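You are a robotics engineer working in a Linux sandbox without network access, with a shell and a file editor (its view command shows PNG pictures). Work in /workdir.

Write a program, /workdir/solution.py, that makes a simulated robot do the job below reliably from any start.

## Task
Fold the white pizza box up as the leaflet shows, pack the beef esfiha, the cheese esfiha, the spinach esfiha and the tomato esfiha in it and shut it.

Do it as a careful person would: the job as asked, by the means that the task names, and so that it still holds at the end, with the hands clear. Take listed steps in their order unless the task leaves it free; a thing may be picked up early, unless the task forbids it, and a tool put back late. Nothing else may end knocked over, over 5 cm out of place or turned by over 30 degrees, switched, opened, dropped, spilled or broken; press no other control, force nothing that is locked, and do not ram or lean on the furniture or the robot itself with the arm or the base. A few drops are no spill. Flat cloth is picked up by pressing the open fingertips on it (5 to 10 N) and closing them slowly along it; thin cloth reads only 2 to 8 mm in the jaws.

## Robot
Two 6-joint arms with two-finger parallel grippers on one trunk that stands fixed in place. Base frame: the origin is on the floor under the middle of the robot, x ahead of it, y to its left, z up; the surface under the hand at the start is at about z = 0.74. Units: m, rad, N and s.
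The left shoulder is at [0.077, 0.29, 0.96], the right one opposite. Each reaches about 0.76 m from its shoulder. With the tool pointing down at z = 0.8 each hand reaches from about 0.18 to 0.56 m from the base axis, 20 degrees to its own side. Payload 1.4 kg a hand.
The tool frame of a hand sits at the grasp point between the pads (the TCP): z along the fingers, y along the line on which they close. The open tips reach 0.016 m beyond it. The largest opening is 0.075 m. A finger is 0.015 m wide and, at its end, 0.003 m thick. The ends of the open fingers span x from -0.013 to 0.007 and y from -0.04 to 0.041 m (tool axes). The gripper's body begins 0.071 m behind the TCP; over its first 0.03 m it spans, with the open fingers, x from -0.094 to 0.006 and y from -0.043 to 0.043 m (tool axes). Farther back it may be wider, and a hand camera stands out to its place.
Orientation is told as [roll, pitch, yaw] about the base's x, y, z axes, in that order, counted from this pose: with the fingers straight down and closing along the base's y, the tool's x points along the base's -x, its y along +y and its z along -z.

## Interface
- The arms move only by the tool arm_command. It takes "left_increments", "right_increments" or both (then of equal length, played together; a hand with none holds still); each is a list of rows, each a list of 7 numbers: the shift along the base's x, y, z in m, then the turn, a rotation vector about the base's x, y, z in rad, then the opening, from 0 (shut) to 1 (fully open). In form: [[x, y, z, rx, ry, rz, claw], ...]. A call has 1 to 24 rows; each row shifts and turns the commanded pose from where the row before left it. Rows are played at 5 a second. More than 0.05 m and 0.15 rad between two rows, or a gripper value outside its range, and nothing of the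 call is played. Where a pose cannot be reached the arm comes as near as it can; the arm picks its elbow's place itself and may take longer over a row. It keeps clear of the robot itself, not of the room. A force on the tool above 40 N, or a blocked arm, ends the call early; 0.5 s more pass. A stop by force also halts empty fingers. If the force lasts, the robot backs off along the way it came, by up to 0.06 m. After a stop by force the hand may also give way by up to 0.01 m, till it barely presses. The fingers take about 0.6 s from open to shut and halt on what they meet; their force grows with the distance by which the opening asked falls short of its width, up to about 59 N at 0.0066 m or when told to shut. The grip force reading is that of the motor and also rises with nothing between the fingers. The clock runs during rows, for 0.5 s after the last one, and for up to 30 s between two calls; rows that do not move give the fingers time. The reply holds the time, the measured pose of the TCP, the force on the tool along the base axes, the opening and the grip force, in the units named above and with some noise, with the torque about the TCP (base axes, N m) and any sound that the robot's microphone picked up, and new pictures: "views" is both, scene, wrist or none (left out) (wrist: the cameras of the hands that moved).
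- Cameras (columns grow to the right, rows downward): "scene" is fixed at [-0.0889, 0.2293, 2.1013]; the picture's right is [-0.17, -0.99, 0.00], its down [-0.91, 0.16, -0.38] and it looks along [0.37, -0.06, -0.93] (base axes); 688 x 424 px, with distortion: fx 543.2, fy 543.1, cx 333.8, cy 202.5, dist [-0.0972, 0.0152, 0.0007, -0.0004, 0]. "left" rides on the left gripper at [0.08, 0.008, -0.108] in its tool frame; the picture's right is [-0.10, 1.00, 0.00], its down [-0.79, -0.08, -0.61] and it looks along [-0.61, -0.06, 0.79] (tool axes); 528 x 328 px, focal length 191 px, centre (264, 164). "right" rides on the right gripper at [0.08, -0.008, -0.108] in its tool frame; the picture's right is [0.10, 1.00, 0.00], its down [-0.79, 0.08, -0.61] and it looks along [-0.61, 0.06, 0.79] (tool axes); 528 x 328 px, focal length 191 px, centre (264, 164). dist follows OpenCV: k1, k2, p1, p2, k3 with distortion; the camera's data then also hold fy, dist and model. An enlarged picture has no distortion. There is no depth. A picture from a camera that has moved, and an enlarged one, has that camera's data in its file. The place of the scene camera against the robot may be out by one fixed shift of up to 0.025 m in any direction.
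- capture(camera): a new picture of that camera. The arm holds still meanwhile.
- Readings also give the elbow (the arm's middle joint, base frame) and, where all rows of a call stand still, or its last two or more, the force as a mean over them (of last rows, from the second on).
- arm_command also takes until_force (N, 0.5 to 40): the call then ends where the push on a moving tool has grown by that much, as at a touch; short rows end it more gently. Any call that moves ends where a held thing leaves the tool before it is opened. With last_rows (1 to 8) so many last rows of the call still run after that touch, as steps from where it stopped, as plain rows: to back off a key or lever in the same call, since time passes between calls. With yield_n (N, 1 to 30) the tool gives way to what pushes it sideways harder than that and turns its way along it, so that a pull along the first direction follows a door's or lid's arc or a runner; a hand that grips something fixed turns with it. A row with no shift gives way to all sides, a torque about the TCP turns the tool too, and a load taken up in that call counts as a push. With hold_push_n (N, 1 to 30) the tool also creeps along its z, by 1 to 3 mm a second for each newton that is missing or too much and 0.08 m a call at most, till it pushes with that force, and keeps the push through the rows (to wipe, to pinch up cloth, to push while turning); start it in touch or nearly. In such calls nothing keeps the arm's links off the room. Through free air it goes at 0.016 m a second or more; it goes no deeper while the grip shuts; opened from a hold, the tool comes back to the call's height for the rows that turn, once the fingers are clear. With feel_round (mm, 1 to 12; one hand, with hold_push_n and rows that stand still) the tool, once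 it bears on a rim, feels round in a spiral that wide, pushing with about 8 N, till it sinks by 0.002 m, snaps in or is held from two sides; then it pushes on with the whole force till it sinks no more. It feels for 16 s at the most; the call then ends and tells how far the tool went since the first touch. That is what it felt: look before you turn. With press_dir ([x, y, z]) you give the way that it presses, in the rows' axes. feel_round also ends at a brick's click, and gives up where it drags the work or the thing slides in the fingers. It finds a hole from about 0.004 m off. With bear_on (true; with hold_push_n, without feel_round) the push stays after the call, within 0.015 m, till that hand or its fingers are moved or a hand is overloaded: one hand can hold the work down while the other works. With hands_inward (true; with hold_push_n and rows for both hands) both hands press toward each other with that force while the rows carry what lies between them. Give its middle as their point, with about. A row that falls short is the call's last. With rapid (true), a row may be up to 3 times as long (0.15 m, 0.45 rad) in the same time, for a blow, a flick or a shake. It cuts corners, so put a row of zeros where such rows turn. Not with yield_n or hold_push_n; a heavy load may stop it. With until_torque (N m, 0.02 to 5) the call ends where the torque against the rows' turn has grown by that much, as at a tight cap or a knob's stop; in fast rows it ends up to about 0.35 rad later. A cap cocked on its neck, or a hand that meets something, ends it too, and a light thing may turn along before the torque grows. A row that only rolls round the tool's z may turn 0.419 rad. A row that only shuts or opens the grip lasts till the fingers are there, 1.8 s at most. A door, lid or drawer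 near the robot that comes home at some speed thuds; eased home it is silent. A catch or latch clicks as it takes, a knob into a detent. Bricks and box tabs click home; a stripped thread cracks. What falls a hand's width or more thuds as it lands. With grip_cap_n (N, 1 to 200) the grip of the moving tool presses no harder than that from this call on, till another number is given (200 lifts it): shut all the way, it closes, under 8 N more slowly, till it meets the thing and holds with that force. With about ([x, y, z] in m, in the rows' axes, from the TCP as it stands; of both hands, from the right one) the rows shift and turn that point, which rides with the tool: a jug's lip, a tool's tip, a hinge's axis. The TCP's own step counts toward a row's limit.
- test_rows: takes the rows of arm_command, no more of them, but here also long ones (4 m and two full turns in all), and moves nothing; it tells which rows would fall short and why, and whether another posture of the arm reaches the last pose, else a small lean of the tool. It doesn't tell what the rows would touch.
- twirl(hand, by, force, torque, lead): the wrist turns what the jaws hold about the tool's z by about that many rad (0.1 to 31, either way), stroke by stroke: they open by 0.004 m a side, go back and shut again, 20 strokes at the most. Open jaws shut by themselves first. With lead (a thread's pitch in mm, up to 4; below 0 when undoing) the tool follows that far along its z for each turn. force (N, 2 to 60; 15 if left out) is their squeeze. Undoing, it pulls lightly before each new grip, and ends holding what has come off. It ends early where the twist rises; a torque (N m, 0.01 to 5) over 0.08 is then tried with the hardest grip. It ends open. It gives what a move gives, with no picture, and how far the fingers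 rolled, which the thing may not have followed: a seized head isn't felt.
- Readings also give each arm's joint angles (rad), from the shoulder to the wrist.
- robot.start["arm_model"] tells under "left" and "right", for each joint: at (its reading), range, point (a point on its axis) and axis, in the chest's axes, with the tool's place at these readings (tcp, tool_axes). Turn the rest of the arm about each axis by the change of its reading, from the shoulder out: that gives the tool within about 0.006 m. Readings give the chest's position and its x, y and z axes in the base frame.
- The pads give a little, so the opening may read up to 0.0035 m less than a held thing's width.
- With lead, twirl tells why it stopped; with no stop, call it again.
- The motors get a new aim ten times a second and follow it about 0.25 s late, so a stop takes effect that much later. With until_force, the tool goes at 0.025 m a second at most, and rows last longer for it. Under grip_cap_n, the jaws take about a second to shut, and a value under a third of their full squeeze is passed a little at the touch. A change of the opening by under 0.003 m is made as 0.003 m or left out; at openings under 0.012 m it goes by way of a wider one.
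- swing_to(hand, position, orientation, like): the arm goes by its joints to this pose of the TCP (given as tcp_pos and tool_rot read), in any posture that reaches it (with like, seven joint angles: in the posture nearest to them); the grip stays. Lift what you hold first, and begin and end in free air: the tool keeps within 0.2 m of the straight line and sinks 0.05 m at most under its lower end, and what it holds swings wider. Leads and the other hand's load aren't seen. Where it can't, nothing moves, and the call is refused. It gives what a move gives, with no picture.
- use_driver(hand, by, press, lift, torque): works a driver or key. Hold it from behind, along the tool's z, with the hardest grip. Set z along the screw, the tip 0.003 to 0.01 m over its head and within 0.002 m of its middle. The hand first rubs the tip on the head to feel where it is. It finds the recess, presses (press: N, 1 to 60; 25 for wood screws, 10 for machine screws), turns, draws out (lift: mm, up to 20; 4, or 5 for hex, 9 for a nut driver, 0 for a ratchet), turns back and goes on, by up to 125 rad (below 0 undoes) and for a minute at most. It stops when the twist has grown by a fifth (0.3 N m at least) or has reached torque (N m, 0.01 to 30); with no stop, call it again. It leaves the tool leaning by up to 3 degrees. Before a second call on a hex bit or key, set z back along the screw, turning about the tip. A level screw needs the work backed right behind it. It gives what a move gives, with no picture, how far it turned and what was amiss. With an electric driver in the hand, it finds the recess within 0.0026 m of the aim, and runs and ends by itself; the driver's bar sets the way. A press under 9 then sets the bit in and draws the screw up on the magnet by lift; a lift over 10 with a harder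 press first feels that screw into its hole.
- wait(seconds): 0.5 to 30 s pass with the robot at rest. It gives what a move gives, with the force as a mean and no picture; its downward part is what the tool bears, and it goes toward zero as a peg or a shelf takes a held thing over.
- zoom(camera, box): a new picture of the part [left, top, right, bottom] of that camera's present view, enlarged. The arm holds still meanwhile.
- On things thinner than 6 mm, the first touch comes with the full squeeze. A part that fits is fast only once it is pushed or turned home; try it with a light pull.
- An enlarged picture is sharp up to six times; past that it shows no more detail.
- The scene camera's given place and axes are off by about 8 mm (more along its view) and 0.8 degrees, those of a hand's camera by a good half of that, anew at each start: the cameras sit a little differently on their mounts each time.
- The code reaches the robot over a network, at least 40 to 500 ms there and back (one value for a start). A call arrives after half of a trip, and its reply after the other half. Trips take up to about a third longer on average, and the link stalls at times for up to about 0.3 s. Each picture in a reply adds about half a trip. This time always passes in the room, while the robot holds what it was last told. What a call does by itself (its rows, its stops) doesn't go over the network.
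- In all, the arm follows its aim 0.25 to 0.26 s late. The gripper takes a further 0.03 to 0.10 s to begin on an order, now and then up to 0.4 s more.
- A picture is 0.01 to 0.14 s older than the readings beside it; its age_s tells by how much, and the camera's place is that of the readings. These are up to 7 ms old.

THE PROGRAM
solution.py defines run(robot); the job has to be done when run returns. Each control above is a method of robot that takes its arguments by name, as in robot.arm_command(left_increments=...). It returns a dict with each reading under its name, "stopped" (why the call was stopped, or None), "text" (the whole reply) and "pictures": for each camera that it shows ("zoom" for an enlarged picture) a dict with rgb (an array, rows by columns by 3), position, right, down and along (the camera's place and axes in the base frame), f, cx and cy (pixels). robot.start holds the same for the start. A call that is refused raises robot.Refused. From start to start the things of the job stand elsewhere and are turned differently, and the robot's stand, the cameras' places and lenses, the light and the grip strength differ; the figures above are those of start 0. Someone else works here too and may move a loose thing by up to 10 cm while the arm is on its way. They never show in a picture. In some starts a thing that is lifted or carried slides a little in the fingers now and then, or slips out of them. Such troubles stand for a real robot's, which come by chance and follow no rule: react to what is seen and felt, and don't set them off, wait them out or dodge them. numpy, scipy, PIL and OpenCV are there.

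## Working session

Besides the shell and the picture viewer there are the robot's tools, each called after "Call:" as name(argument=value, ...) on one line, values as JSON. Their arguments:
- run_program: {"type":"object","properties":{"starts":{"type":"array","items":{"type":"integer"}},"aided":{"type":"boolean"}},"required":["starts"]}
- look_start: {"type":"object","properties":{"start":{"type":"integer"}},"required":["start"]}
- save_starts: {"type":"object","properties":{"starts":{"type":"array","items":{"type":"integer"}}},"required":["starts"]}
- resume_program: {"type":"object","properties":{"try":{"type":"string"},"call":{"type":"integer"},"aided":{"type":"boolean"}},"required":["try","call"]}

Start 0 reads:
time_s: 0.0
left_tcp_pos: [0.3117, 0.1189, 0.9844]
left_tool_rot: [-0.005, 0.0, -0.004]
left_force: [0.2, -0.7, 0.1]
left_torque: [0.01, -0.03, -0.03]
left_opening: 0.075
left_finger_force: 0.1
left_joint angles: [0.546, 0.284, 0.0, 1.482, 1.374, 1.566, 0.545]
left_elbow: [0.141, 0.2511, 1.213]
right_tcp_pos: [0.3031, -0.1399, 1.0038]
right_tool_rot: [0.005, 0.0, 0.002]
right_force: [-0.4, -0.1, 0.4]
right_torque: [0.01, 0.03, 0.0]
right_opening: 0.075
right_finger_force: 0.0
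right_joint angles: [0.508, 0.22, 0.0, 1.485, 1.433, 1.567, 0.506]
right_elbow: [0.1279, -0.2619, 1.218]
chest position: [-0.0001, -0.0, 0.9599]
chest axes: [[1.0, -0.0004, 0.0], [0.0004, 1.0, 0.0], [0.0, 0.0, 1.0]]
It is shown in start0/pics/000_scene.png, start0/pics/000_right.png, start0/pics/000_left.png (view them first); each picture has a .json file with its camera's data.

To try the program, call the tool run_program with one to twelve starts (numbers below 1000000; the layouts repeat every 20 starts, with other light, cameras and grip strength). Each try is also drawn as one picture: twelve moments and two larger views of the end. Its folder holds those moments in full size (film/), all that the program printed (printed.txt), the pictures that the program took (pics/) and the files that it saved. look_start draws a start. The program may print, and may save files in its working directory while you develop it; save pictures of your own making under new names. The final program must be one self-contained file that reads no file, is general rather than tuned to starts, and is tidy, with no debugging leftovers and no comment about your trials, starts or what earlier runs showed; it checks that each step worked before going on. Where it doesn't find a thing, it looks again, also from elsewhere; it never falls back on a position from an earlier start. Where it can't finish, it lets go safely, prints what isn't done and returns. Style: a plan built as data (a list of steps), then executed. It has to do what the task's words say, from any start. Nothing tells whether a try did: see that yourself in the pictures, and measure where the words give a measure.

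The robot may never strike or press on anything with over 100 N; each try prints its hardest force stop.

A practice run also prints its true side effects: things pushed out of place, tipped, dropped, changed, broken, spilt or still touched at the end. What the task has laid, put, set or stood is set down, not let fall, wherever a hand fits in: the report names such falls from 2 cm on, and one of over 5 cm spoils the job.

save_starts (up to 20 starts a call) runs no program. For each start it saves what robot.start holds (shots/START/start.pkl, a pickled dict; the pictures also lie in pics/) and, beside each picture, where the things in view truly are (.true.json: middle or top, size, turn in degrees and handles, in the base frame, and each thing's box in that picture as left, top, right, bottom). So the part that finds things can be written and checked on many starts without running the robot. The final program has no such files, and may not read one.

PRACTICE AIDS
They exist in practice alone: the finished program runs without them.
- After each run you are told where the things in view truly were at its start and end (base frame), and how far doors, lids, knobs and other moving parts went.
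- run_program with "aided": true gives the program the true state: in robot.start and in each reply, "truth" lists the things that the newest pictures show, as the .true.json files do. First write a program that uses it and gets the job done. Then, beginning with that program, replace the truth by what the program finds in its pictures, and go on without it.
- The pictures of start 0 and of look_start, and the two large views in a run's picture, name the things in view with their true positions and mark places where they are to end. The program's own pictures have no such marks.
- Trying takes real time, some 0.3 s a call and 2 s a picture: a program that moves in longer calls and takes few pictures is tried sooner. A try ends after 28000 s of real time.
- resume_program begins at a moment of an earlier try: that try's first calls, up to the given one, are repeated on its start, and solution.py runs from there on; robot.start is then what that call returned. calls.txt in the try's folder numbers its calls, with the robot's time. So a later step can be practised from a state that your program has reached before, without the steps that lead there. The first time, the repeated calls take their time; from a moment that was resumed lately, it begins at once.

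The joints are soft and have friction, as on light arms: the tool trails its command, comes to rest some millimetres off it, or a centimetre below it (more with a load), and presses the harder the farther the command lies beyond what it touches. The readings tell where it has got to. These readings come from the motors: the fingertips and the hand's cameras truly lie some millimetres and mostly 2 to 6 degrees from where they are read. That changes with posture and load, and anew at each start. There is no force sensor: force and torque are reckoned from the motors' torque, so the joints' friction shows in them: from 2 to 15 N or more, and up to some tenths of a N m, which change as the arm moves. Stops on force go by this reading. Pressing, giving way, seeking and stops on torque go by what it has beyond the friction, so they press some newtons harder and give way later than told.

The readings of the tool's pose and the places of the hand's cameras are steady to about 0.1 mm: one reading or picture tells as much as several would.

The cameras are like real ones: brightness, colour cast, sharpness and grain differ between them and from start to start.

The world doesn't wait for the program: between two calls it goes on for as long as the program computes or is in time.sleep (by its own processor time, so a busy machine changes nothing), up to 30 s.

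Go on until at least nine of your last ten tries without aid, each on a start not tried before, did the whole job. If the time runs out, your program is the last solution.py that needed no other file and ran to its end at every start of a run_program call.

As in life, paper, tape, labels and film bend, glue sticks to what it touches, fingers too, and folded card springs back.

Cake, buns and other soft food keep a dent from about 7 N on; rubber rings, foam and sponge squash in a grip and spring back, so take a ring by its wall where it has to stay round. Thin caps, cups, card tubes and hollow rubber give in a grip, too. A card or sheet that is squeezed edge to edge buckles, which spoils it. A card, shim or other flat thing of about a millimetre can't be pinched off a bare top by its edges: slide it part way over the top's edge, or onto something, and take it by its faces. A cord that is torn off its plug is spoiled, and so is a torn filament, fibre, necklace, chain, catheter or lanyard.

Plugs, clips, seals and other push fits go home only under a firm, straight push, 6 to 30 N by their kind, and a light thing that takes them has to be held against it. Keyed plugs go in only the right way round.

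```bash
cd /workdir; ls -laR . | head -50; nproc; free -g; python3 -V
```

```text
.:
total 16
drwxr-xr-x  4 agent agent 4096 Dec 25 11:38 .
drwxr-xr-x 22 root  root  4096 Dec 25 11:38 ..
drwxr-xr-x  2 agent agent 4096 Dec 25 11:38 pics
drwxr-xr-x  3 agent agent 4096 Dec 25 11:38 start0

./pics:
total 8
drwxr-xr-x 2 agent agent 4096 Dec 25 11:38 .
drwxr-xr-x 4 agent agent 4096 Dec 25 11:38 ..

./start0:
total 12
drwxr-xr-x 3 agent agent 4096 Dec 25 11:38 .
drwxr-xr-x 4 agent agent 4096 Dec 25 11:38 ..
drwxr-xr-x 2 agent agent 4096 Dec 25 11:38 pics

./start0/pics:
total 968
drwxr-xr-x 2 agent agent   4096 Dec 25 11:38 .
drwxr-xr-x 3 agent agent   4096 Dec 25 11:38 ..
-rw-r--r-- 1 agent agent    197 Jan  1  1970 000_left.json
-rw-r--r-- 1 agent agent 308855 Jan  1  1970 000_left.png
-rw-r--r-- 1 agent agent    197 Jan  1  1970 000_right.json
-rw-r--r-- 1 agent agent 232774 Jan  1  1970 000_right.png
-rw-r--r-- 1 agent agent    278 Jan  1  1970 000_scene.json
-rw-r--r-- 1 agent agent 423513 Jan  1  1970 000_scene.png
2
               total        used        free      shared  buff/cache   available
Mem:               3           0           3           0           0           3
Swap:              0           0           0
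Python 3.13.15
```

View /workdir/start0/pics/000_scene.png

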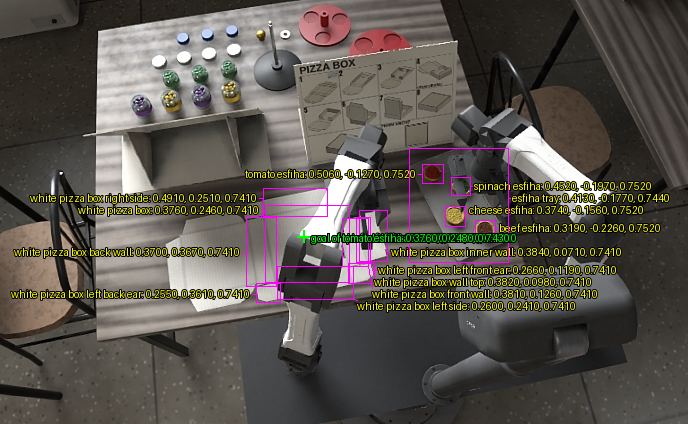

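View /workdir/start0/pics/000_right.png

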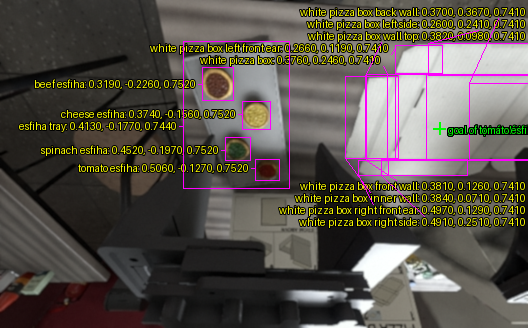

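View /workdir/start0/pics/000_left.png

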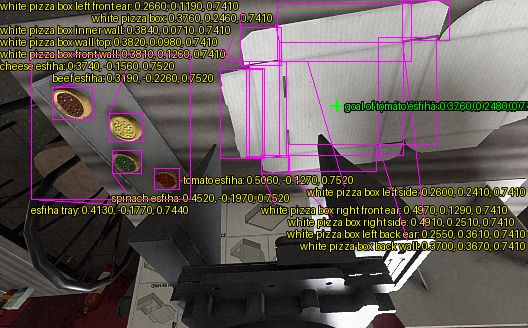

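Call:
save_starts(starts=[0,1,2,3,4,5,6,7,8,9,10,11,12,13,14,15,16,17,18,19])

```text
shots/0: start.pkl, pics/000_scene.true.json, pics/000_right.true.json, pics/000_left.true.json
shots/1: start.pkl, pics/000_scene.true.json, pics/000_right.true.json, pics/000_left.true.json
shots/2: start.pkl, pics/000_scene.true.json, pics/000_right.true.json, pics/000_left.true.json
shots/3: start.pkl, pics/000_scene.true.json, pics/000_right.true.json, pics/000_left.true.json
shots/4: start.pkl, pics/000_scene.true.json, pics/000_right.true.json, pics/000_left.true.json
shots/5: start.pkl, pics/000_scene.true.json, pics/000_right.true.json, pics/000_left.true.json
shots/6: start.pkl, pics/000_scene.true.json, pics/000_right.true.json, pics/000_left.true.json
shots/7: start.pkl, pics/000_scene.true.json, pics/000_right.true.json, pics/000_left.true.json
shots/8: start.pkl, pics/000_scene.true.json, pics/000_right.true.json, pics/000_left.true.json
shots/9: start.pkl, pics/000_scene.true.json, pics/000_right.true.json, pics/000_left.true.json
shots/10: start.pkl, pics/000_scene.true.json, pics/000_right.true.json, pics/000_left.true.json
shots/11: start.pkl, pics/000_scene.true.json, pics/000_right.true.json, pics/000_left.true.json
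shots/12: start.pkl, pics/000_scene.true.json, pics/000_right.true.json, pics/000_left.true.json
shots/13: start.pkl, pics/000_scene.true.json, pics/000_right.true.json, pics/000_left.true.json
shots/14: start.pkl, pics/000_scene.true.json, pics/000_right.true.json, pics/000_left.true.json
shots/15: start.pkl, pics/000_scene.true.json, pics/000_right.true.json, pics/000_left.true.json
shots/16: start.pkl, pics/000_scene.true.json, pics/000_right.true.json, pics/000_left.true.json
shots/17: start.pkl, pics/000_scene.true.json, pics/000_right.true.json, pics/000_left.true.json
shots/18: start.pkl, pics/000_scene.true.json, pics/000_right.true.json, pics/000_left.true.json
shots/19: start.pkl, pics/000_scene.true.json, pics/000_right.true.json, pics/000_left.true.json
```

```bash
cd /workdir; cat start0/pics/*.json; ls -R shots | head -40; cat shots/0/pics/*scene.true.json
```

```text
{"position": [0.2326, 0.1275, 1.091], "right": [0.0993, 0.995, -0.0053], "down": [0.7877, -0.0754, 0.6113], "along": [0.6079, -0.0648, -0.7913], "f": 190.6, "cx": 264.0, "cy": 164.0, "age_s": 0.03}{"position": [0.2236, -0.1484, 1.1113], "right": [-0.1001, 0.995, 0.0048], "down": [0.7877, 0.0763, 0.6114], "along": [0.6079, 0.065, -0.7914], "f": 190.6, "cx": 264.0, "cy": 164.0, "age_s": 0.039}{"position": [-0.0889, 0.2293, 2.1013], "right": [-0.1676, -0.9859, 0.0], "down": [-0.9134, 0.1552, -0.3762], "along": [0.3709, -0.063, -0.9265], "f": 543.2, "cx": 333.8, "cy": 202.5, "fy": 543.1, "dist": [-0.0972, 0.0152, 0.0007, -0.0004, 0], "model": "radial", "age_s": 0.019}shots:
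0
1
10
11
12
13
14
15
16
17
18
19
2
3
4
5
6
7
8
9

shots/0:
pics
start.pkl

shots/0/pics:
000_left.json
000_left.png
000_left.true.json
000_right.json
000_right.png
000_right.true.json
000_scene.json
000_scene.png
000_scene.true.json

shots/1:
pics
start.pkl
{"time_s": 0.0, "things": [{"name": "white pizza box", "centre": [0.376, 0.246, 0.741], "size": [0.183, 0.193, 0.003], "yaw": 3.0, "tilt": 0, "foot_top_z": [0.74, 0.743], "box": [265, 205, 349, 282]}, {"name": "beef esfiha", "centre": [0.319, -0.226, 0.752], "size": [0.054, 0.054, 0.017], "yaw": -78.0, "tilt": 0, "foot_top_z": [0.744, 0.761], "box": [475, 220, 495, 241]}, {"name": "white pizza box inside", "top": [0.376, 0.248, 0.743], "size": [0.156, 0.156], "yaw": 3.0}, {"name": "cheese esfiha", "centre": [0.374, -0.156, 0.752], "size": [0.054, 0.054, 0.017], "yaw": -8.0, "tilt": 0, "foot_top_z": [0.744, 0.761], "box": [445, 206, 465, 226]}, {"name": "spinach esfiha", "centre": [0.452, -0.197, 0.752], "size": [0.054, 0.054, 0.017], "yaw": 62.0, "tilt": 0, "foot_top_z": [0.744, 0.761], "box": [451, 177, 470, 195]}, {"name": "tomato esfiha", "centre": [0.506, -0.127, 0.752], "size": [0.054, 0.054, 0.017], "yaw": 132.0, "tilt": 0, "foot_top_z": [0.744, 0.761], "box": [422, 164, 443, 183]}, {"name": "white pizza box left front ear", "centre": [0.266, 0.119, 0.741], "handles": [[0.277, 0.097, 0.741]], "moves": "turns", "axis": [-1.0, -0.04, 0.0], "pivot": [0.264, 0.148, 0.741], "now": -0.0, "shut_open": [90.0, 0.0], "box": [348, 263, 374, 283]}, {"name": "white pizza box front wall", "centre": [0.381, 0.126, 0.741], "moves": "turns", "axis": [-1.0, -0.04, 0.0], "pivot": [0.38, 0.15, 0.741], "now": -0.0, "shut_open": [90.0, 0.0], "box": [342, 218, 368, 266]}, {"name": "white pizza box wall top", "centre": [0.382, 0.098,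 0.741], "moves": "turns", "axis": [-1.0, -0.04, 0.0], "pivot": [0.382, 0.102, 0.741], "now": -0.0, "shut_open": [90.0, 0.0], "box": [356, 217, 370, 262]}, {"name": "white pizza box inner wall", "centre": [0.384, 0.071, 0.741], "handles": [[0.384, 0.056, 0.741]], "moves": "turns", "axis": [-1.0, -0.04, 0.0], "pivot": [0.383, 0.095, 0.741], "now": 0.0, "shut_open": [90.0, 0.0], "box": [359, 210, 387, 261]}, {"name": "white pizza box left side", "centre": [0.26, 0.241, 0.741], "moves": "turns", "axis": [-0.04, 1.0, 0.0], "pivot": [0.284, 0.242, 0.741], "now": 0.0, "shut_open": [90.0, 0.0], "box": [277, 266, 353, 299]}, {"name": "esfiha tray", "centre": [0.413, -0.177, 0.744], "size": [0.155, 0.3, 0.008], "yaw": -78.0, "tilt": 0, "foot_top_z": [0.74, 0.748], "box": [409, 148, 508, 262]}, {"name": "white pizza box right front ear", "centre": [0.497, 0.129, 0.741], "handles": [[0.493, 0.106, 0.741]], "moves": "turns", "axis": [-1.0, -0.04, 0.0], "pivot": [0.496, 0.158, 0.741], "now": -0.0, "shut_open": [90.0, 0.0]}, {"name": "white pizza box right side", "centre": [0.491, 0.251, 0.741], "moves": "turns", "axis": [0.04, -1.0, 0.0], "pivot": [0.467, 0.25, 0.741], "now": 0.0, "shut_open": [90.0, 0.0], "box": [263, 188, 327, 216]}, {"name": "white pizza box left back ear", "centre": [0.255, 0.361, 0.741], "handles": [[0.264, 0.382, 0.741]], "moves": "turns", "axis": [1.0, 0.04, 0.0], "pivot": [0.256, 0.334, 0.741], "now": 0.0, "shut_open": [90.0, 0.0], "box": [256, 283, 280, 302]}, {"name": "white pizza box back wall", "centre": [0.37, 0.367, 0.741], "moves": "turns", "axis": [1.0, 0.04, 0.0], "pivot": [0.372, 0.343, 0.741], "now": -0.0, "shut_open": [90.0, 0.0], "box": [246, 217, 276, 286]}]}
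```

```bash
cd /workdir; python3 -c "
import json,pickle
for c in ['scene','left','right']:
    print(c)
    for t in json.load(open(f'shots/0/pics/000_{c}.true.json'))['things']: print('  ',t)
s=pickle.load(open('shots/0/start.pkl','rb'))
for k,v in s.items():
    if k!='pictures': print(k,':',v)
"
python3 -c "
from PIL import Image
W=Image.new('RGB',(688*3,424*3))
for j,r in enumerate([range(0,9),range(9,18)]):
  for n,i in enumerate(r):
    W.paste(Image.open(f'/workdir/shots/{i}/pics/000_scene.png'),((n%3)*688,(n//3)*424))
  W.save(f'/tmp/m{j}.png')
"
```

```text
scene
   {'name': 'white pizza box', 'centre': [0.376, 0.246, 0.741], 'size': [0.183, 0.193, 0.003], 'yaw': 3.0, 'tilt': 0, 'foot_top_z': [0.74, 0.743], 'box': [265, 205, 349, 282]}
   {'name': 'beef esfiha', 'centre': [0.319, -0.226, 0.752], 'size': [0.054, 0.054, 0.017], 'yaw': -78.0, 'tilt': 0, 'foot_top_z': [0.744, 0.761], 'box': [475, 220, 495, 241]}
   {'name': 'white pizza box inside', 'top': [0.376, 0.248, 0.743], 'size': [0.156, 0.156], 'yaw': 3.0}
   {'name': 'cheese esfiha', 'centre': [0.374, -0.156, 0.752], 'size': [0.054, 0.054, 0.017], 'yaw': -8.0, 'tilt': 0, 'foot_top_z': [0.744, 0.761], 'box': [445, 206, 465, 226]}
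   {'name': 'spinach esfiha', 'centre': [0.452, -0.197, 0.752], 'size': [0.054, 0.054, 0.017], 'yaw': 62.0, 'tilt': 0, 'foot_top_z': [0.744, 0.761], 'box': [451, 177, 470, 195]}
   {'name': 'tomato esfiha', 'centre': [0.506, -0.127, 0.752], 'size': [0.054, 0.054, 0.017], 'yaw': 132.0, 'tilt': 0, 'foot_top_z': [0.744, 0.761], 'box': [422, 164, 443, 183]}
   {'name': 'white pizza box left front ear', 'centre': [0.266, 0.119, 0.741], 'handles': [[0.277, 0.097, 0.741]], 'moves': 'turns', 'axis': [-1.0, -0.04, 0.0], 'pivot': [0.264, 0.148, 0.741], 'now': -0.0, 'shut_open': [90.0, 0.0], 'box': [348, 263, 374, 283]}
   {'name': 'white pizza box front wall', 'centre': [0.381, 0.126, 0.741], 'moves': 'turns', 'axis': [-1.0, -0.04, 0.0], 'pivot': [0.38, 0.15, 0.741], 'now': -0.0, 'shut_open': [90.0, 0.0], 'box': [342, 218, 368, 266]}
   {'name': 'white pizza box wall top', 'centre': [0.382, 0.098, 0.741], 'moves': 'turns', 'axis': [-1.0, -0.04, 0.0], 'pivot': [0.382, 0.102, 0.741], 'now': -0.0, 'shut_open': [90.0, 0.0], 'box': [356, 217, 370, 262]}
   {'name': 'white pizza box inner wall', 'centre': [0.384, 0.071, 0.741], 'handles': [[0.384, 0.056, 0.741]], 'moves': 'turns', 'axis': [-1.0, -0.04, 0.0], 'pivot': [0.383, 0.095, 0.741], 'now': 0.0, 'shut_open': [90.0, 0.0], 'box': [359, 210, 387, 261]}
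   {'name': 'white pizza box left side', 'centre': [0.26, 0.241, 0.741], 'moves': 'turns', 'axis': [-0.04, 1.0, 0.0], 'pivot': [0.284, 0.242, 0.741], 'now': 0.0, 'shut_open': [90.0, 0.0], 'box': [277, 266, 353, 299]}
   {'name': 'esfiha tray', 'centre': [0.413, -0.177, 0.744], 'size': [0.155, 0.3, 0.008], 'yaw': -78.0, 'tilt': 0, 'foot_top_z': [0.74, 0.748], 'box': [409, 148, 508, 262]}
   {'name': 'white pizza box right front ear', 'centre': [0.497, 0.129, 0.741], 'handles': [[0.493, 0.106, 0.741]], 'moves': 'turns', 'axis': [-1.0, -0.04, 0.0], 'pivot': [0.496, 0.158, 0.741], 'now': -0.0, 'shut_open': [90.0, 0.0]}
   {'name': 'white pizza box right side', 'centre': [0.491, 0.251, 0.741], 'moves': 'turns', 'axis': [0.04, -1.0, 0.0], 'pivot': [0.467, 0.25, 0.741], 'now': 0.0, 'shut_open': [90.0, 0.0], 'box': [263, 188, 327, 216]}
   {'name': 'white pizza box left back ear', 'centre': [0.255, 0.361, 0.741], 'handles': [[0.264, 0.382, 0.741]], 'moves': 'turns', 'axis': [1.0, 0.04, 0.0], 'pivot': [0.256, 0.334, 0.741], 'now': 0.0, 'shut_open': [90.0, 0.0], 'box': [256, 283, 280, 302]}
   {'name': 'white pizza box back wall', 'centre': [0.37, 0.367, 0.741], 'moves': 'turns', 'axis': [1.0, 0.04, 0.0], 'pivot': [0.372, 0.343, 0.741], 'now': -0.0, 'shut_open': [90.0, 0.0], 'box': [246, 217, 276, 286]}
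left
   {'name': 'white pizza box', 'centre': [0.376, 0.246, 0.741], 'size': [0.183, 0.193, 0.003], 'yaw': 3.0, 'tilt': 0, 'foot_top_z': [0.74, 0.743], 'box': [279, 42, 403, 155]}
   {'name': 'beef esfiha', 'centre': [0.319, -0.226, 0.752], 'size': [0.054, 0.054, 0.017], 'yaw': -78.0, 'tilt': 0, 'foot_top_z': [0.744, 0.761], 'box': [52, 87, 92, 119]}
   {'name': 'white pizza box inside', 'top': [0.376, 0.248, 0.743], 'size': [0.156, 0.156], 'yaw': 3.0}
   {'name': 'cheese esfiha', 'centre': [0.374, -0.156, 0.752], 'size': [0.054, 0.054, 0.017], 'yaw': -8.0, 'tilt': 0, 'foot_top_z': [0.744, 0.761], 'box': [109, 113, 142, 141]}
   {'name': 'spinach esfiha', 'centre': [0.452, -0.197, 0.752], 'size': [0.054, 0.054, 0.017], 'yaw': 62.0, 'tilt': 0, 'foot_top_z': [0.744, 0.761], 'box': [112, 150, 141, 173]}
   {'name': 'tomato esfiha', 'centre': [0.506, -0.127, 0.752], 'size': [0.054, 0.054, 0.017], 'yaw': 132.0, 'tilt': 0, 'foot_top_z': [0.744, 0.761], 'box': [154, 168, 179, 189]}
   {'name': 'white pizza box left front ear', 'centre': [0.266, 0.119, 0.741], 'handles': [[0.277, 0.097, 0.741]], 'moves': 'turns', 'axis': [-1.0, -0.04, 0.0], 'pivot': [0.264, 0.148, 0.741], 'now': -0.0, 'shut_open': [90.0, 0.0], 'box': [240, 27, 281, 65]}
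   {'name': 'white pizza box front wall', 'centre': [0.381, 0.126, 0.741], 'moves': 'turns', 'axis': [-1.0, -0.04, 0.0], 'pivot': [0.38, 0.15, 0.741], 'now': -0.0, 'shut_open': [90.0, 0.0], 'box': [249, 61, 286, 157]}
   {'name': 'white pizza box wall top', 'centre': [0.382, 0.098, 0.741], 'moves': 'turns', 'axis': [-1.0, -0.04, 0.0], 'pivot': [0.382, 0.102, 0.741], 'now': -0.0, 'shut_open': [90.0, 0.0], 'box': [246, 68, 264, 156]}
   {'name': 'white pizza box inner wall', 'centre': [0.384, 0.071, 0.741], 'handles': [[0.384, 0.056, 0.741]], 'moves': 'turns', 'axis': [-1.0, -0.04, 0.0], 'pivot': [0.383, 0.095, 0.741], 'now': 0.0, 'shut_open': [90.0, 0.0], 'box': [220, 69, 262, 158]}
   {'name': 'white pizza box left side', 'centre': [0.26, 0.241, 0.741], 'moves': 'turns', 'axis': [-0.04, 1.0, 0.0], 'pivot': [0.284, 0.242, 0.741], 'now': 0.0, 'shut_open': [90.0, 0.0], 'box': [277, 3, 411, 61]}
   {'name': 'esfiha tray', 'centre': [0.413, -0.177, 0.744], 'size': [0.155, 0.3, 0.008], 'yaw': -78.0, 'tilt': 0, 'foot_top_z': [0.74, 0.748], 'box': [31, 54, 190, 199]}
   {'name': 'white pizza box right front ear', 'centre': [0.497, 0.129, 0.741], 'handles': [[0.493, 0.106, 0.741]], 'moves': 'turns', 'axis': [-1.0, -0.04, 0.0], 'pivot': [0.496, 0.158, 0.741], 'now': -0.0, 'shut_open': [90.0, 0.0], 'box': [261, 155, 289, 173]}
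   {'name': 'white pizza box right side', 'centre': [0.491, 0.251, 0.741], 'moves': 'turns', 'axis': [0.04, -1.0, 0.0], 'pivot': [0.467, 0.25, 0.741], 'now': 0.0, 'shut_open': [90.0, 0.0], 'box': [288, 144, 376, 171]}
   {'name': 'white pizza box left back ear', 'centre': [0.255, 0.361, 0.741], 'handles': [[0.264, 0.382, 0.741]], 'moves': 'turns', 'axis': [1.0, 0.04, 0.0], 'pivot': [0.256, 0.334, 0.741], 'now': 0.0, 'shut_open': [90.0, 0.0], 'box': [402, 0, 449, 40]}
   {'name': 'white pizza box back wall', 'centre': [0.37, 0.367, 0.741], 'moves': 'turns', 'axis': [1.0, 0.04, 0.0], 'pivot': [0.372, 0.343, 0.741], 'now': -0.0, 'shut_open': [90.0, 0.0], 'box': [378, 37, 436, 144]}
right
   {'name': 'white pizza box', 'centre': [0.376, 0.246, 0.741], 'size': [0.183, 0.193, 0.003], 'yaw': 3.0, 'tilt': 0, 'foot_top_z': [0.74, 0.743], 'box': [387, 74, 528, 160]}
   {'name': 'beef esfiha', 'centre': [0.319, -0.226, 0.752], 'size': [0.054, 0.054, 0.017], 'yaw': -78.0, 'tilt': 0, 'foot_top_z': [0.744, 0.761], 'box': [202, 67, 233, 100]}
   {'name': 'white pizza box inside', 'top': [0.376, 0.248, 0.743], 'size': [0.156, 0.156], 'yaw': 3.0}
   {'name': 'cheese esfiha', 'centre': [0.374, -0.156, 0.752], 'size': [0.054, 0.054, 0.017], 'yaw': -8.0, 'tilt': 0, 'foot_top_z': [0.744, 0.761], 'box': [242, 101, 270, 129]}
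   {'name': 'spinach esfiha', 'centre': [0.452, -0.197, 0.752], 'size': [0.054, 0.054, 0.017], 'yaw': 62.0, 'tilt': 0, 'foot_top_z': [0.744, 0.761], 'box': [225, 137, 250, 160]}
   {'name': 'tomato esfiha', 'centre': [0.506, -0.127, 0.752], 'size': [0.054, 0.054, 0.017], 'yaw': 132.0, 'tilt': 0, 'foot_top_z': [0.744, 0.761], 'box': [255, 159, 279, 180]}
   {'name': 'white pizza box left front ear', 'centre': [0.266, 0.119, 0.741], 'handles': [[0.277, 0.097, 0.741]], 'moves': 'turns', 'axis': [-1.0, -0.04, 0.0], 'pivot': [0.264, 0.148, 0.741], 'now': -0.0, 'shut_open': [90.0, 0.0], 'box': [395, 45, 442, 73]}
   {'name': 'white pizza box front wall', 'centre': [0.381, 0.126, 0.741], 'moves': 'turns', 'axis': [-1.0, -0.04, 0.0], 'pivot': [0.38, 0.15, 0.741], 'now': -0.0, 'shut_open': [90.0, 0.0], 'box': [366, 74, 426, 160]}
   {'name': 'white pizza box wall top', 'centre': [0.382, 0.098, 0.741], 'moves': 'turns', 'axis': [-1.0, -0.04, 0.0], 'pivot': [0.382, 0.102, 0.741], 'now': -0.0, 'shut_open': [90.0, 0.0], 'box': [365, 76, 398, 158]}
   {'name': 'white pizza box inner wall', 'centre': [0.384, 0.071, 0.741], 'handles': [[0.384, 0.056, 0.741]], 'moves': 'turns', 'axis': [-1.0, -0.04, 0.0], 'pivot': [0.383, 0.095, 0.741], 'now': 0.0, 'shut_open': [90.0, 0.0], 'box': [345, 76, 395, 158]}
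   {'name': 'white pizza box left side', 'centre': [0.26, 0.241, 0.741], 'moves': 'turns', 'axis': [-0.04, 1.0, 0.0], 'pivot': [0.284, 0.242, 0.741], 'now': 0.0, 'shut_open': [90.0, 0.0], 'box': [428, 43, 528, 75]}
   {'name': 'esfiha tray', 'centre': [0.413, -0.177, 0.744], 'size': [0.155, 0.3, 0.008], 'yaw': -78.0, 'tilt': 0, 'foot_top_z': [0.74, 0.748], 'box': [183, 41, 289, 188]}
   {'name': 'white pizza box right front ear', 'centre': [0.497, 0.129, 0.741], 'handles': [[0.493, 0.106, 0.741]], 'moves': 'turns', 'axis': [-1.0, -0.04, 0.0], 'pivot': [0.496, 0.158, 0.741], 'now': -0.0, 'shut_open': [90.0, 0.0], 'box': [358, 160, 388, 175]}
   {'name': 'white pizza box right side', 'centre': [0.491, 0.251, 0.741], 'moves': 'turns', 'axis': [0.04, -1.0, 0.0], 'pivot': [0.467, 0.25, 0.741], 'now': 0.0, 'shut_open': [90.0, 0.0], 'box': [381, 159, 467, 175]}
   {'name': 'white pizza box left back ear', 'centre': [0.255, 0.361, 0.741], 'handles': [[0.264, 0.382, 0.741]], 'moves': 'turns', 'axis': [1.0, 0.04, 0.0], 'pivot': [0.256, 0.334, 0.741], 'now': 0.0, 'shut_open': [90.0, 0.0]}
   {'name': 'white pizza box back wall', 'centre': [0.37, 0.367, 0.741], 'moves': 'turns', 'axis': [1.0, 0.04, 0.0], 'pivot': [0.372, 0.343, 0.741], 'now': -0.0, 'shut_open': [90.0, 0.0], 'box': [469, 83, 528, 159]}
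stopped : None
text : time_s: 0.0
left_tcp_pos: [0.3117, 0.1189, 0.9844]
left_tool_rot: [-0.005, 0.0, -0.004]
left_force: [0.2, -0.7, 0.1]
left_torque: [0.01, -0.03, -0.03]
left_opening: 0.075
left_finger_force: 0.1
left_joint angles: [0.546, 0.284, 0.0, 1.482, 1.374, 1.566, 0.545]
left_elbow: [0.141, 0.2511, 1.213]
right_tcp_pos: [0.3031, -0.1399, 1.0038]
right_tool_rot: [0.005, 0.0, 0.002]
right_force: [-0.4, -0.1, 0.4]
right_torque: [0.01, 0.03, 0.0]
right_opening: 0.075
right_finger_force: 0.0
right_joint angles: [0.508, 0.22, 0.0, 1.485, 1.433, 1.567, 0.506]
right_elbow: [0.1279, -0.2619, 1.218]
chest position: [-0.0001, -0.0, 0.9599]
chest axes: [[1.0, -0.0004, 0.0], [0.0004, 1.0, 0.0], [0.0, 0.0, 1.0]]
time_s : 0.0
left_tcp_pos : [0.3117, 0.1189, 0.9844]
left_tool_rot : [-0.005, 0.0, -0.004]
left_force : [0.2, -0.7, 0.1]
left_torque : [0.01, -0.03, -0.03]
left_opening : 0.075
left_finger_force : 0.1
left_joint angles : [0.546, 0.284, 0.0, 1.482, 1.374, 1.566, 0.545]
left_elbow : [0.141, 0.2511, 1.213]
right_tcp_pos : [0.3031, -0.1399, 1.0038]
right_tool_rot : [0.005, 0.0, 0.002]
right_force : [-0.4, -0.1, 0.4]
right_torque : [0.01, 0.03, 0.0]
right_opening : 0.075
right_finger_force : 0.0
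right_joint angles : [0.508, 0.22, 0.0, 1.485, 1.433, 1.567, 0.506]
right_elbow : [0.1279, -0.2619, 1.218]
chest position : [-0.0001, -0.0, 0.9599]
chest axes : [[1.0, -0.0004, 0.0], [0.0004, 1.0, 0.0], [0.0, 0.0, 1.0]]
arm_model : {'left': {'at': [0.54716, 0.28501, 0.0, 1.48126, 1.37288, 1.56608, 0.54454], 'range': [[-2.58309, 3.01942], [-1.53589, 2.05949], [0.0, 0.0], [0.03491, 3.05433], [-1.53589, 1.53589], [0.03491, 3.10669], [-2.05949, 2.05949]], 'point': [[0.06, 0.3, -0.0409], [0.0771, 0.2896, 0.0], [0.0771, 0.2896, 0.0], [0.1405, 0.251, 0.2534], [0.3557, 0.1199, 0.2646], [0.3896, 0.0992, 0.1907], [0.3558, 0.1196, 0.1553]], 'axis': [[0.0, 0.0, -1.0], [0.5202, 0.854, 0.0], [0.0, 0.0, 0.0], [0.5202, 0.854, 0.0], [0.5202, 0.854, 0.0], [0.854, -0.5202, 0.0026], [0.0003, 0.0054, 1.0]], 'slides': [False, False, False, False, False, False, False], 'tcp': [0.3118, 0.119, 0.0244], 'tool_axes': [[-1.0, 0.0026, 0.0002], [0.0026, 1.0, -0.0054], [-0.0003, -0.0054, -1.0]]}, 'right': {'at': [0.50772, 0.22009, 0.0, 1.48597, 1.43344, 1.56678, 0.5058], 'range': [[-2.58309, 3.01942], [-1.53589, 2.05949], [0.0, 0.0], [0.03491, 3.05433], [-1.53589, 1.53589], [0.03491, 3.10669], [-2.05949, 2.05949]], 'point': [[0.06, -0.3, -0.0409], [0.0775, -0.2903, 0.0], [0.0775, -0.2903, 0.0], [0.1278, -0.2622, 0.2576], [0.3471, -0.1403, 0.2841], [0.3817, -0.121, 0.2101], [0.3472, -0.1401, 0.1748]], 'axis': [[0.0, 0.0, 1.0], [-0.4862, 0.8739, 0.0], [0.0, 0.0, 0.0], [-0.4862, 0.8739, 0.0], [-0.4862, 0.8739, 0.0], [-0.8739, -0.4862, -0.0021], [-0.0001, 0.0045, -1.0]], 'slides': [False, False, False, False, False, False, False], 'tcp': [0.3032, -0.1396, 0.0438], 'tool_axes': [[-1.0, -0.0019, 0.0001], [-0.0019, 1.0, 0.0045], [-0.0001, 0.0045, -1.0]]}}
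```

View /tmp/m0.png

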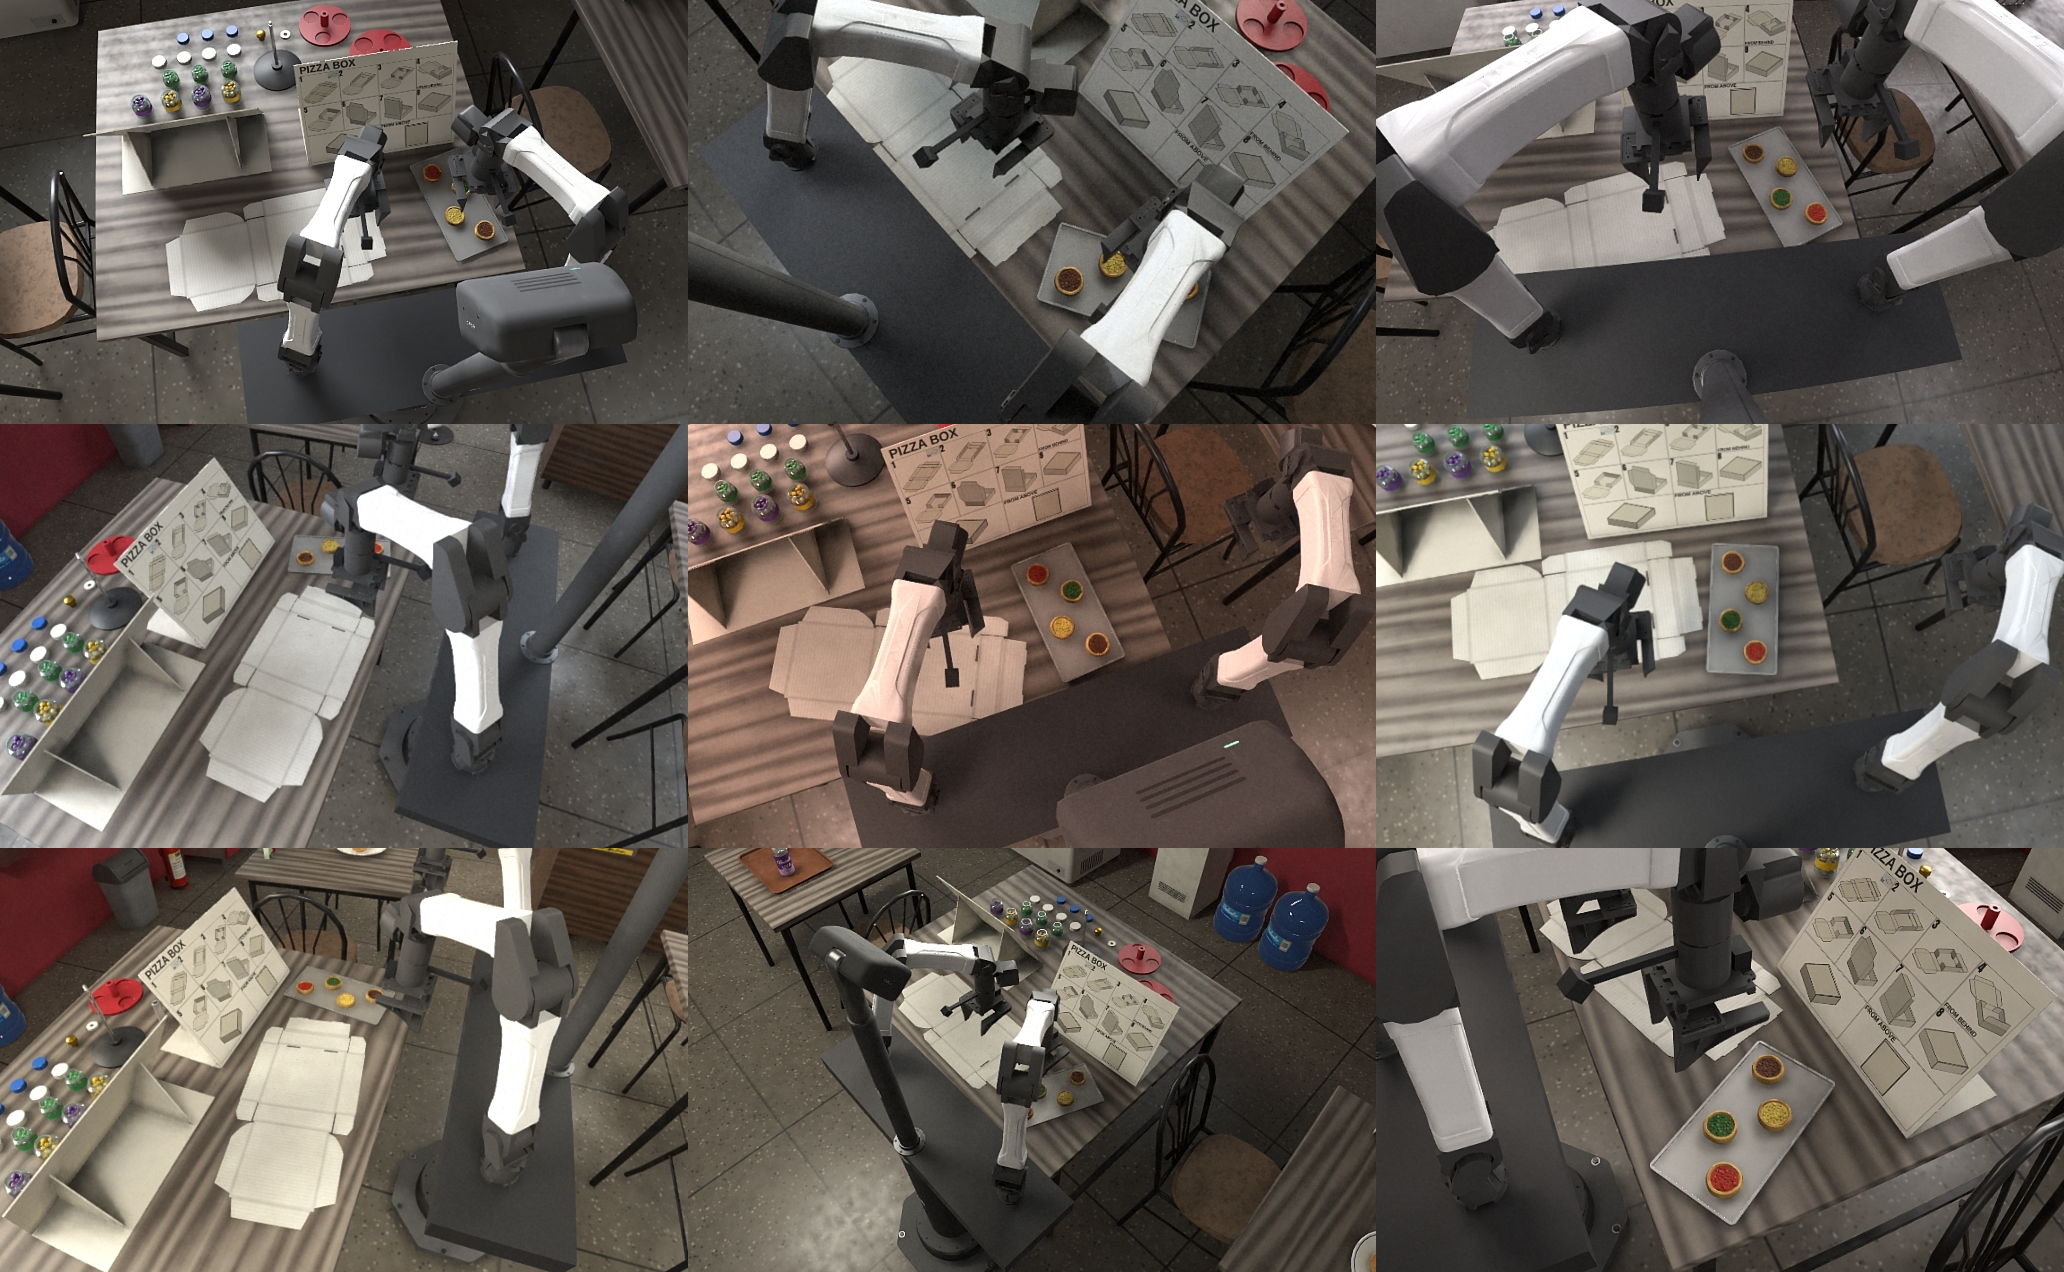

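View /tmp/m1.png

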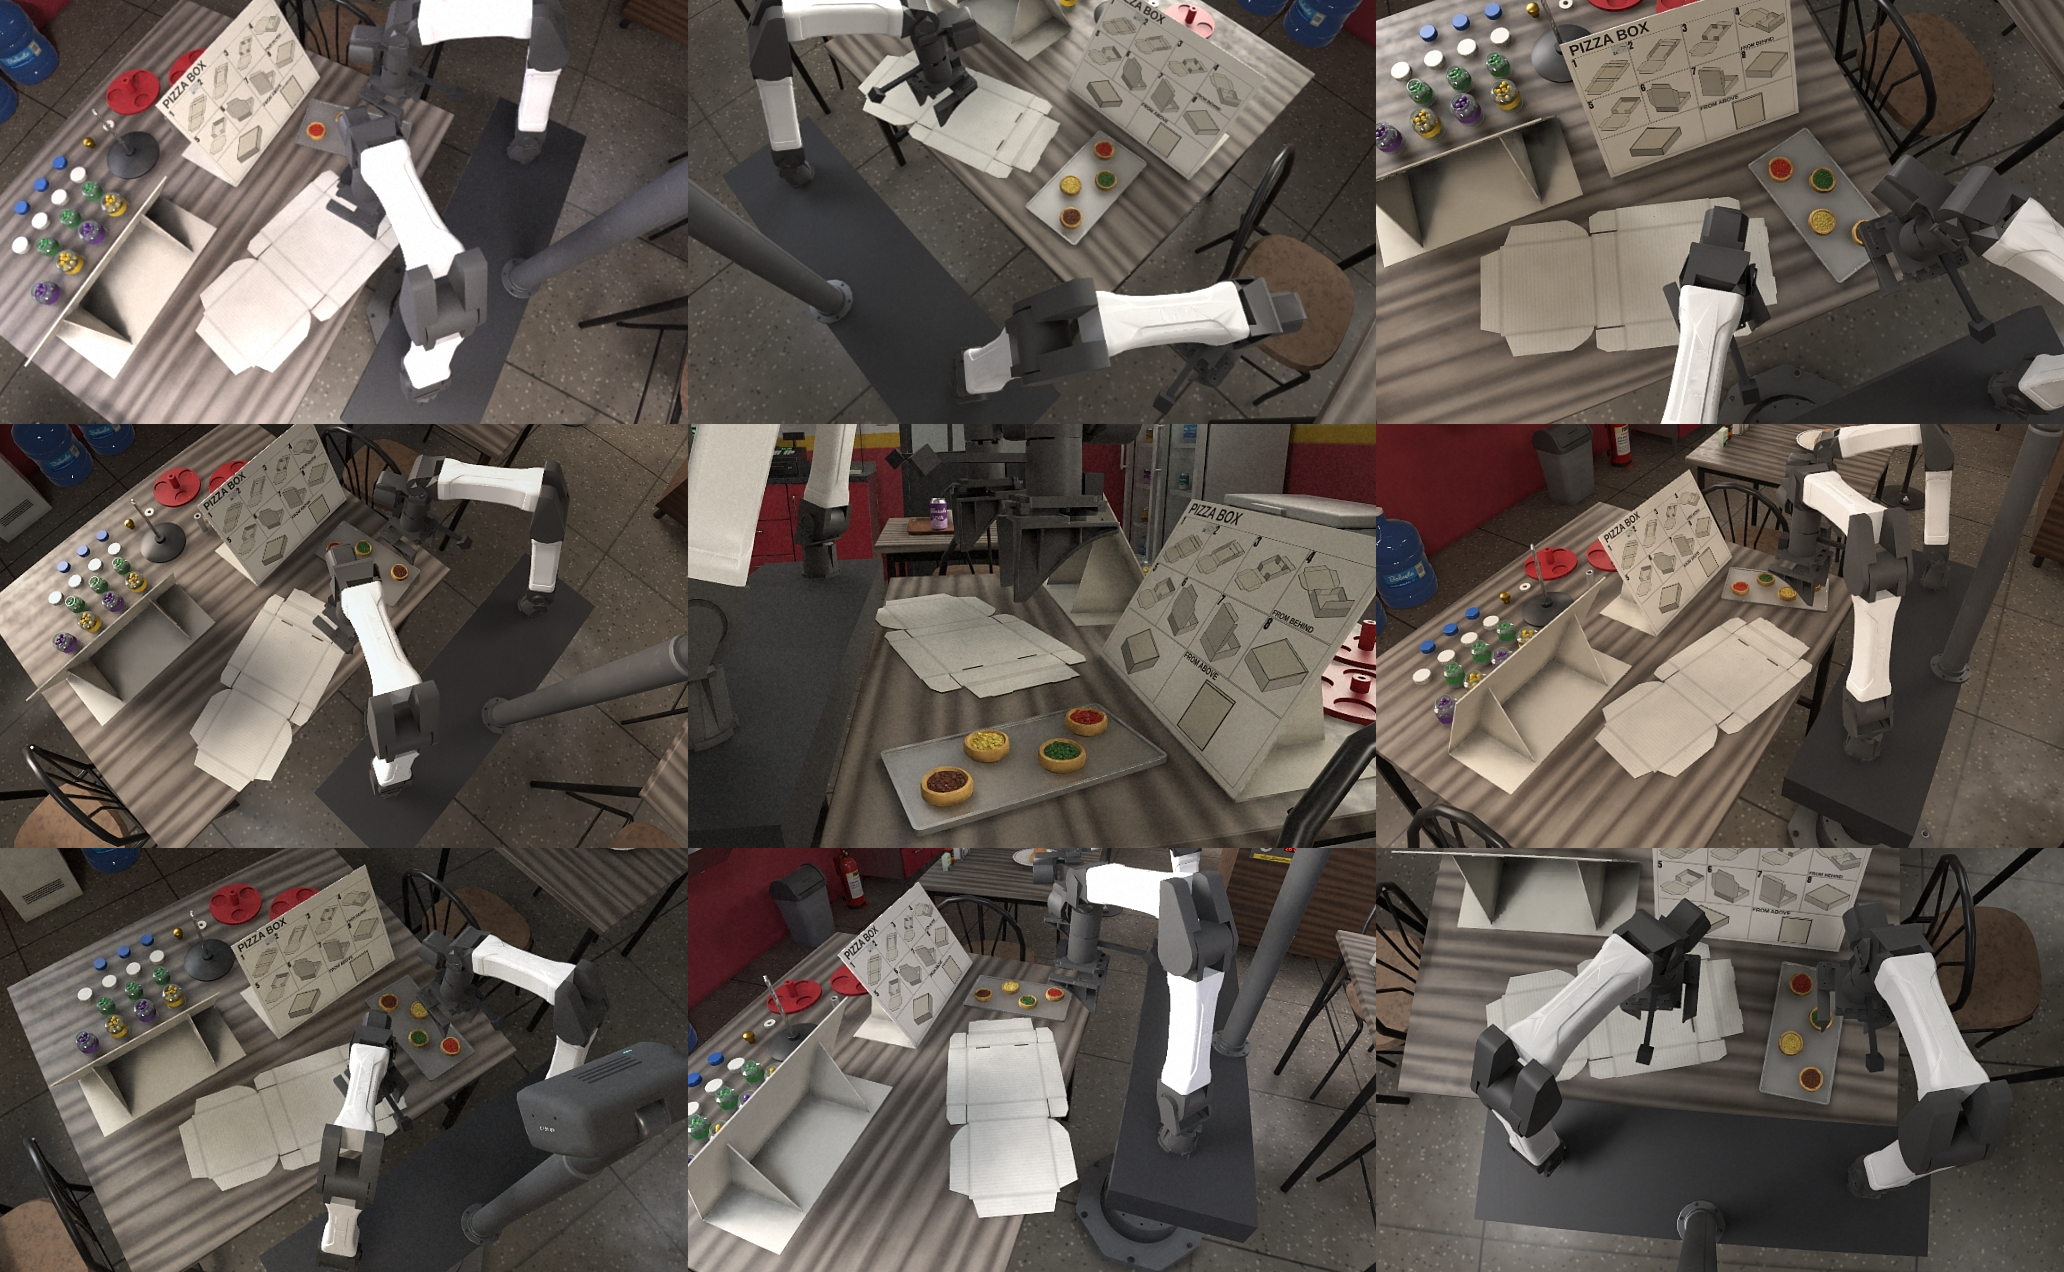

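```bash
cd /workdir; python3 -c "
import json,pickle
names=set()
for i in range(20):
    T={}
    for c in ['scene','left','right']:
        for t in json.load(open(f'shots/{i}/pics/000_{c}.true.json'))['things']: T[t['name']]=t
    names|=set(T)
    b=T.get('white pizza box'); tr=T.get('esfiha tray')
    s=pickle.load(open(f'shots/{i}/start.pkl','rb'))
    print(i,b['centre'],b['size'],b['yaw'],'tray',tr['centre'],tr['yaw'], [T[k]['size'][0] for k in T if k.endswith('esfiha')][:1], 'cam',s['pictures']['scene']['position'],s['pictures']['scene']['f'], s['chest position'], s['left_tcp_pos'],s['right_tcp_pos'])
print(names)
"
cat > solution.py <<'E'
import pickle
def run(robot):
    t=robot.start['truth']
    for x in (t['things'] if isinstance(t,dict) else t): print(x)
    robot.zoom(camera='scene',box=[180,30,440,200])
    robot.zoom(camera='scene',box=[180,30,310,115])
    robot.zoom(camera='scene',box=[300,0,430,85])
    robot.zoom(camera='scene',box=[200,90,330,175])
    robot.zoom(camera='scene',box=[300,50,430,135])
    robot.zoom(camera='scene',box=[90,180,410,370])
E
```

```text
0 [0.376, 0.246, 0.741] [0.183, 0.193, 0.003] 3.0 tray [0.413, -0.177, 0.744] -78.0 [0.054] cam [-0.0889  0.2293  2.1013] 543.2 [-0.0001, -0.0, 0.9599] [0.3117, 0.1189, 0.9844] [0.3031, -0.1399, 1.0038]
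1 [0.283, 0.127, 0.741] [0.183, 0.193, 0.003] 0.0 tray [0.352, -0.257, 0.744] -150.0 [0.054] cam [ 0.1127 -0.2491  1.7253] 538.3 [0.0001, -0.0001, 0.9601] [0.2722, 0.0323, 0.9526] [0.306, -0.2493, 0.9527]
2 [0.276, 0.16, 0.741] [0.183, 0.193, 0.003] 9.0 tray [0.344, -0.205, 0.744] 109.0 [0.054] cam [ 0.0232 -0.0085  1.4476] 325.6 [-0.0001, 0.0, 0.9601] [0.2679, 0.0522, 0.9999] [0.3026, -0.2526, 0.9993]
3 [0.475, 0.131, 0.741] [0.183, 0.193, 0.003] -1.0 tray [0.51, -0.21, 0.744] 107.0 [0.054] cam [0.2154 0.5925 1.6083] 398.0 [-0.0001, -0.0, 0.96] [0.3269, 0.0692, 0.9521] [0.3387, -0.202, 0.9739]
4 [0.304, 0.214, 0.741] [0.183, 0.193, 0.003] -24.0 tray [0.341, -0.113, 0.744] -86.0 [0.054] cam [0.0791 0.1058 1.8919] 526.4 [-0.0001, 0.0, 0.9599] [0.3002, 0.1465, 0.9921] [0.2734, -0.4437, 1.0117]
5 [0.507, 0.164, 0.741] [0.183, 0.193, 0.003] -1.0 tray [0.451, -0.131, 0.744] 78.0 [0.054] cam [ 0.1596 -0.0032  1.9052] 532.4 [-0.0, -0.0001, 0.9601] [0.3117, 0.1207, 0.952] [0.3254, -0.5259, 0.9522]
6 [0.512, 0.13, 0.741] [0.183, 0.193, 0.003] 9.0 tray [0.525, -0.189, 0.744] -97.0 [0.054] cam [0.2465 0.6965 1.5309] 405.9 [0.0002, -0.0001, 0.96] [0.268, 0.0542, 0.9518] [0.3041, -0.5513, 0.9522]
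7 [0.377, 0.209, 0.741] [0.183, 0.193, 0.003] -1.0 tray [0.396, -0.12, 0.744] 68.0 [0.054] cam [-0.2673 -0.6987  2.2101] 543.2 [0.0001, 0.0, 0.96] [0.3102, 0.1263, 0.9525] [0.3202, -0.0958, 0.953]
8 [0.457, 0.051, 0.741] [0.183, 0.193, 0.003] 19.0 tray [0.439, -0.297, 0.744] 120.0 [0.054] cam [ 0.2176 -0.6671  1.4804] 543.2 [-0.0001, 0.0, 0.9599] [0.2738, 0.0083, 0.9518] [0.3251, -0.2894, 1.0111]
9 [0.387, 0.103, 0.741] [0.183, 0.193, 0.003] -14.0 tray [0.472, -0.209, 0.744] -77.0 [0.054] cam [0.2317 0.361  1.733 ] 416.2 [-0.0001, -0.0001, 0.9601] [0.2657, 0.0633, 0.9848] [0.3398, -0.2025, 0.9515]Traceback (most recent call last):
  File "<string>", line 11, in <module>
    print(i,b['centre'],b['size'],b['yaw'],'tray',tr['centre'],tr['yaw'], [T[k]['size'][0] for k in T if k.endswith('esfiha')][:1], 'cam',s['pictures']['scene']['position'],s['pictures']['scene']['f'], s['chest position'], s['left_tcp_pos'],s['right_tcp_pos'])
                                                  ~~^^^^^^^^^^
TypeError: 'NoneType' object is not subscriptable
```

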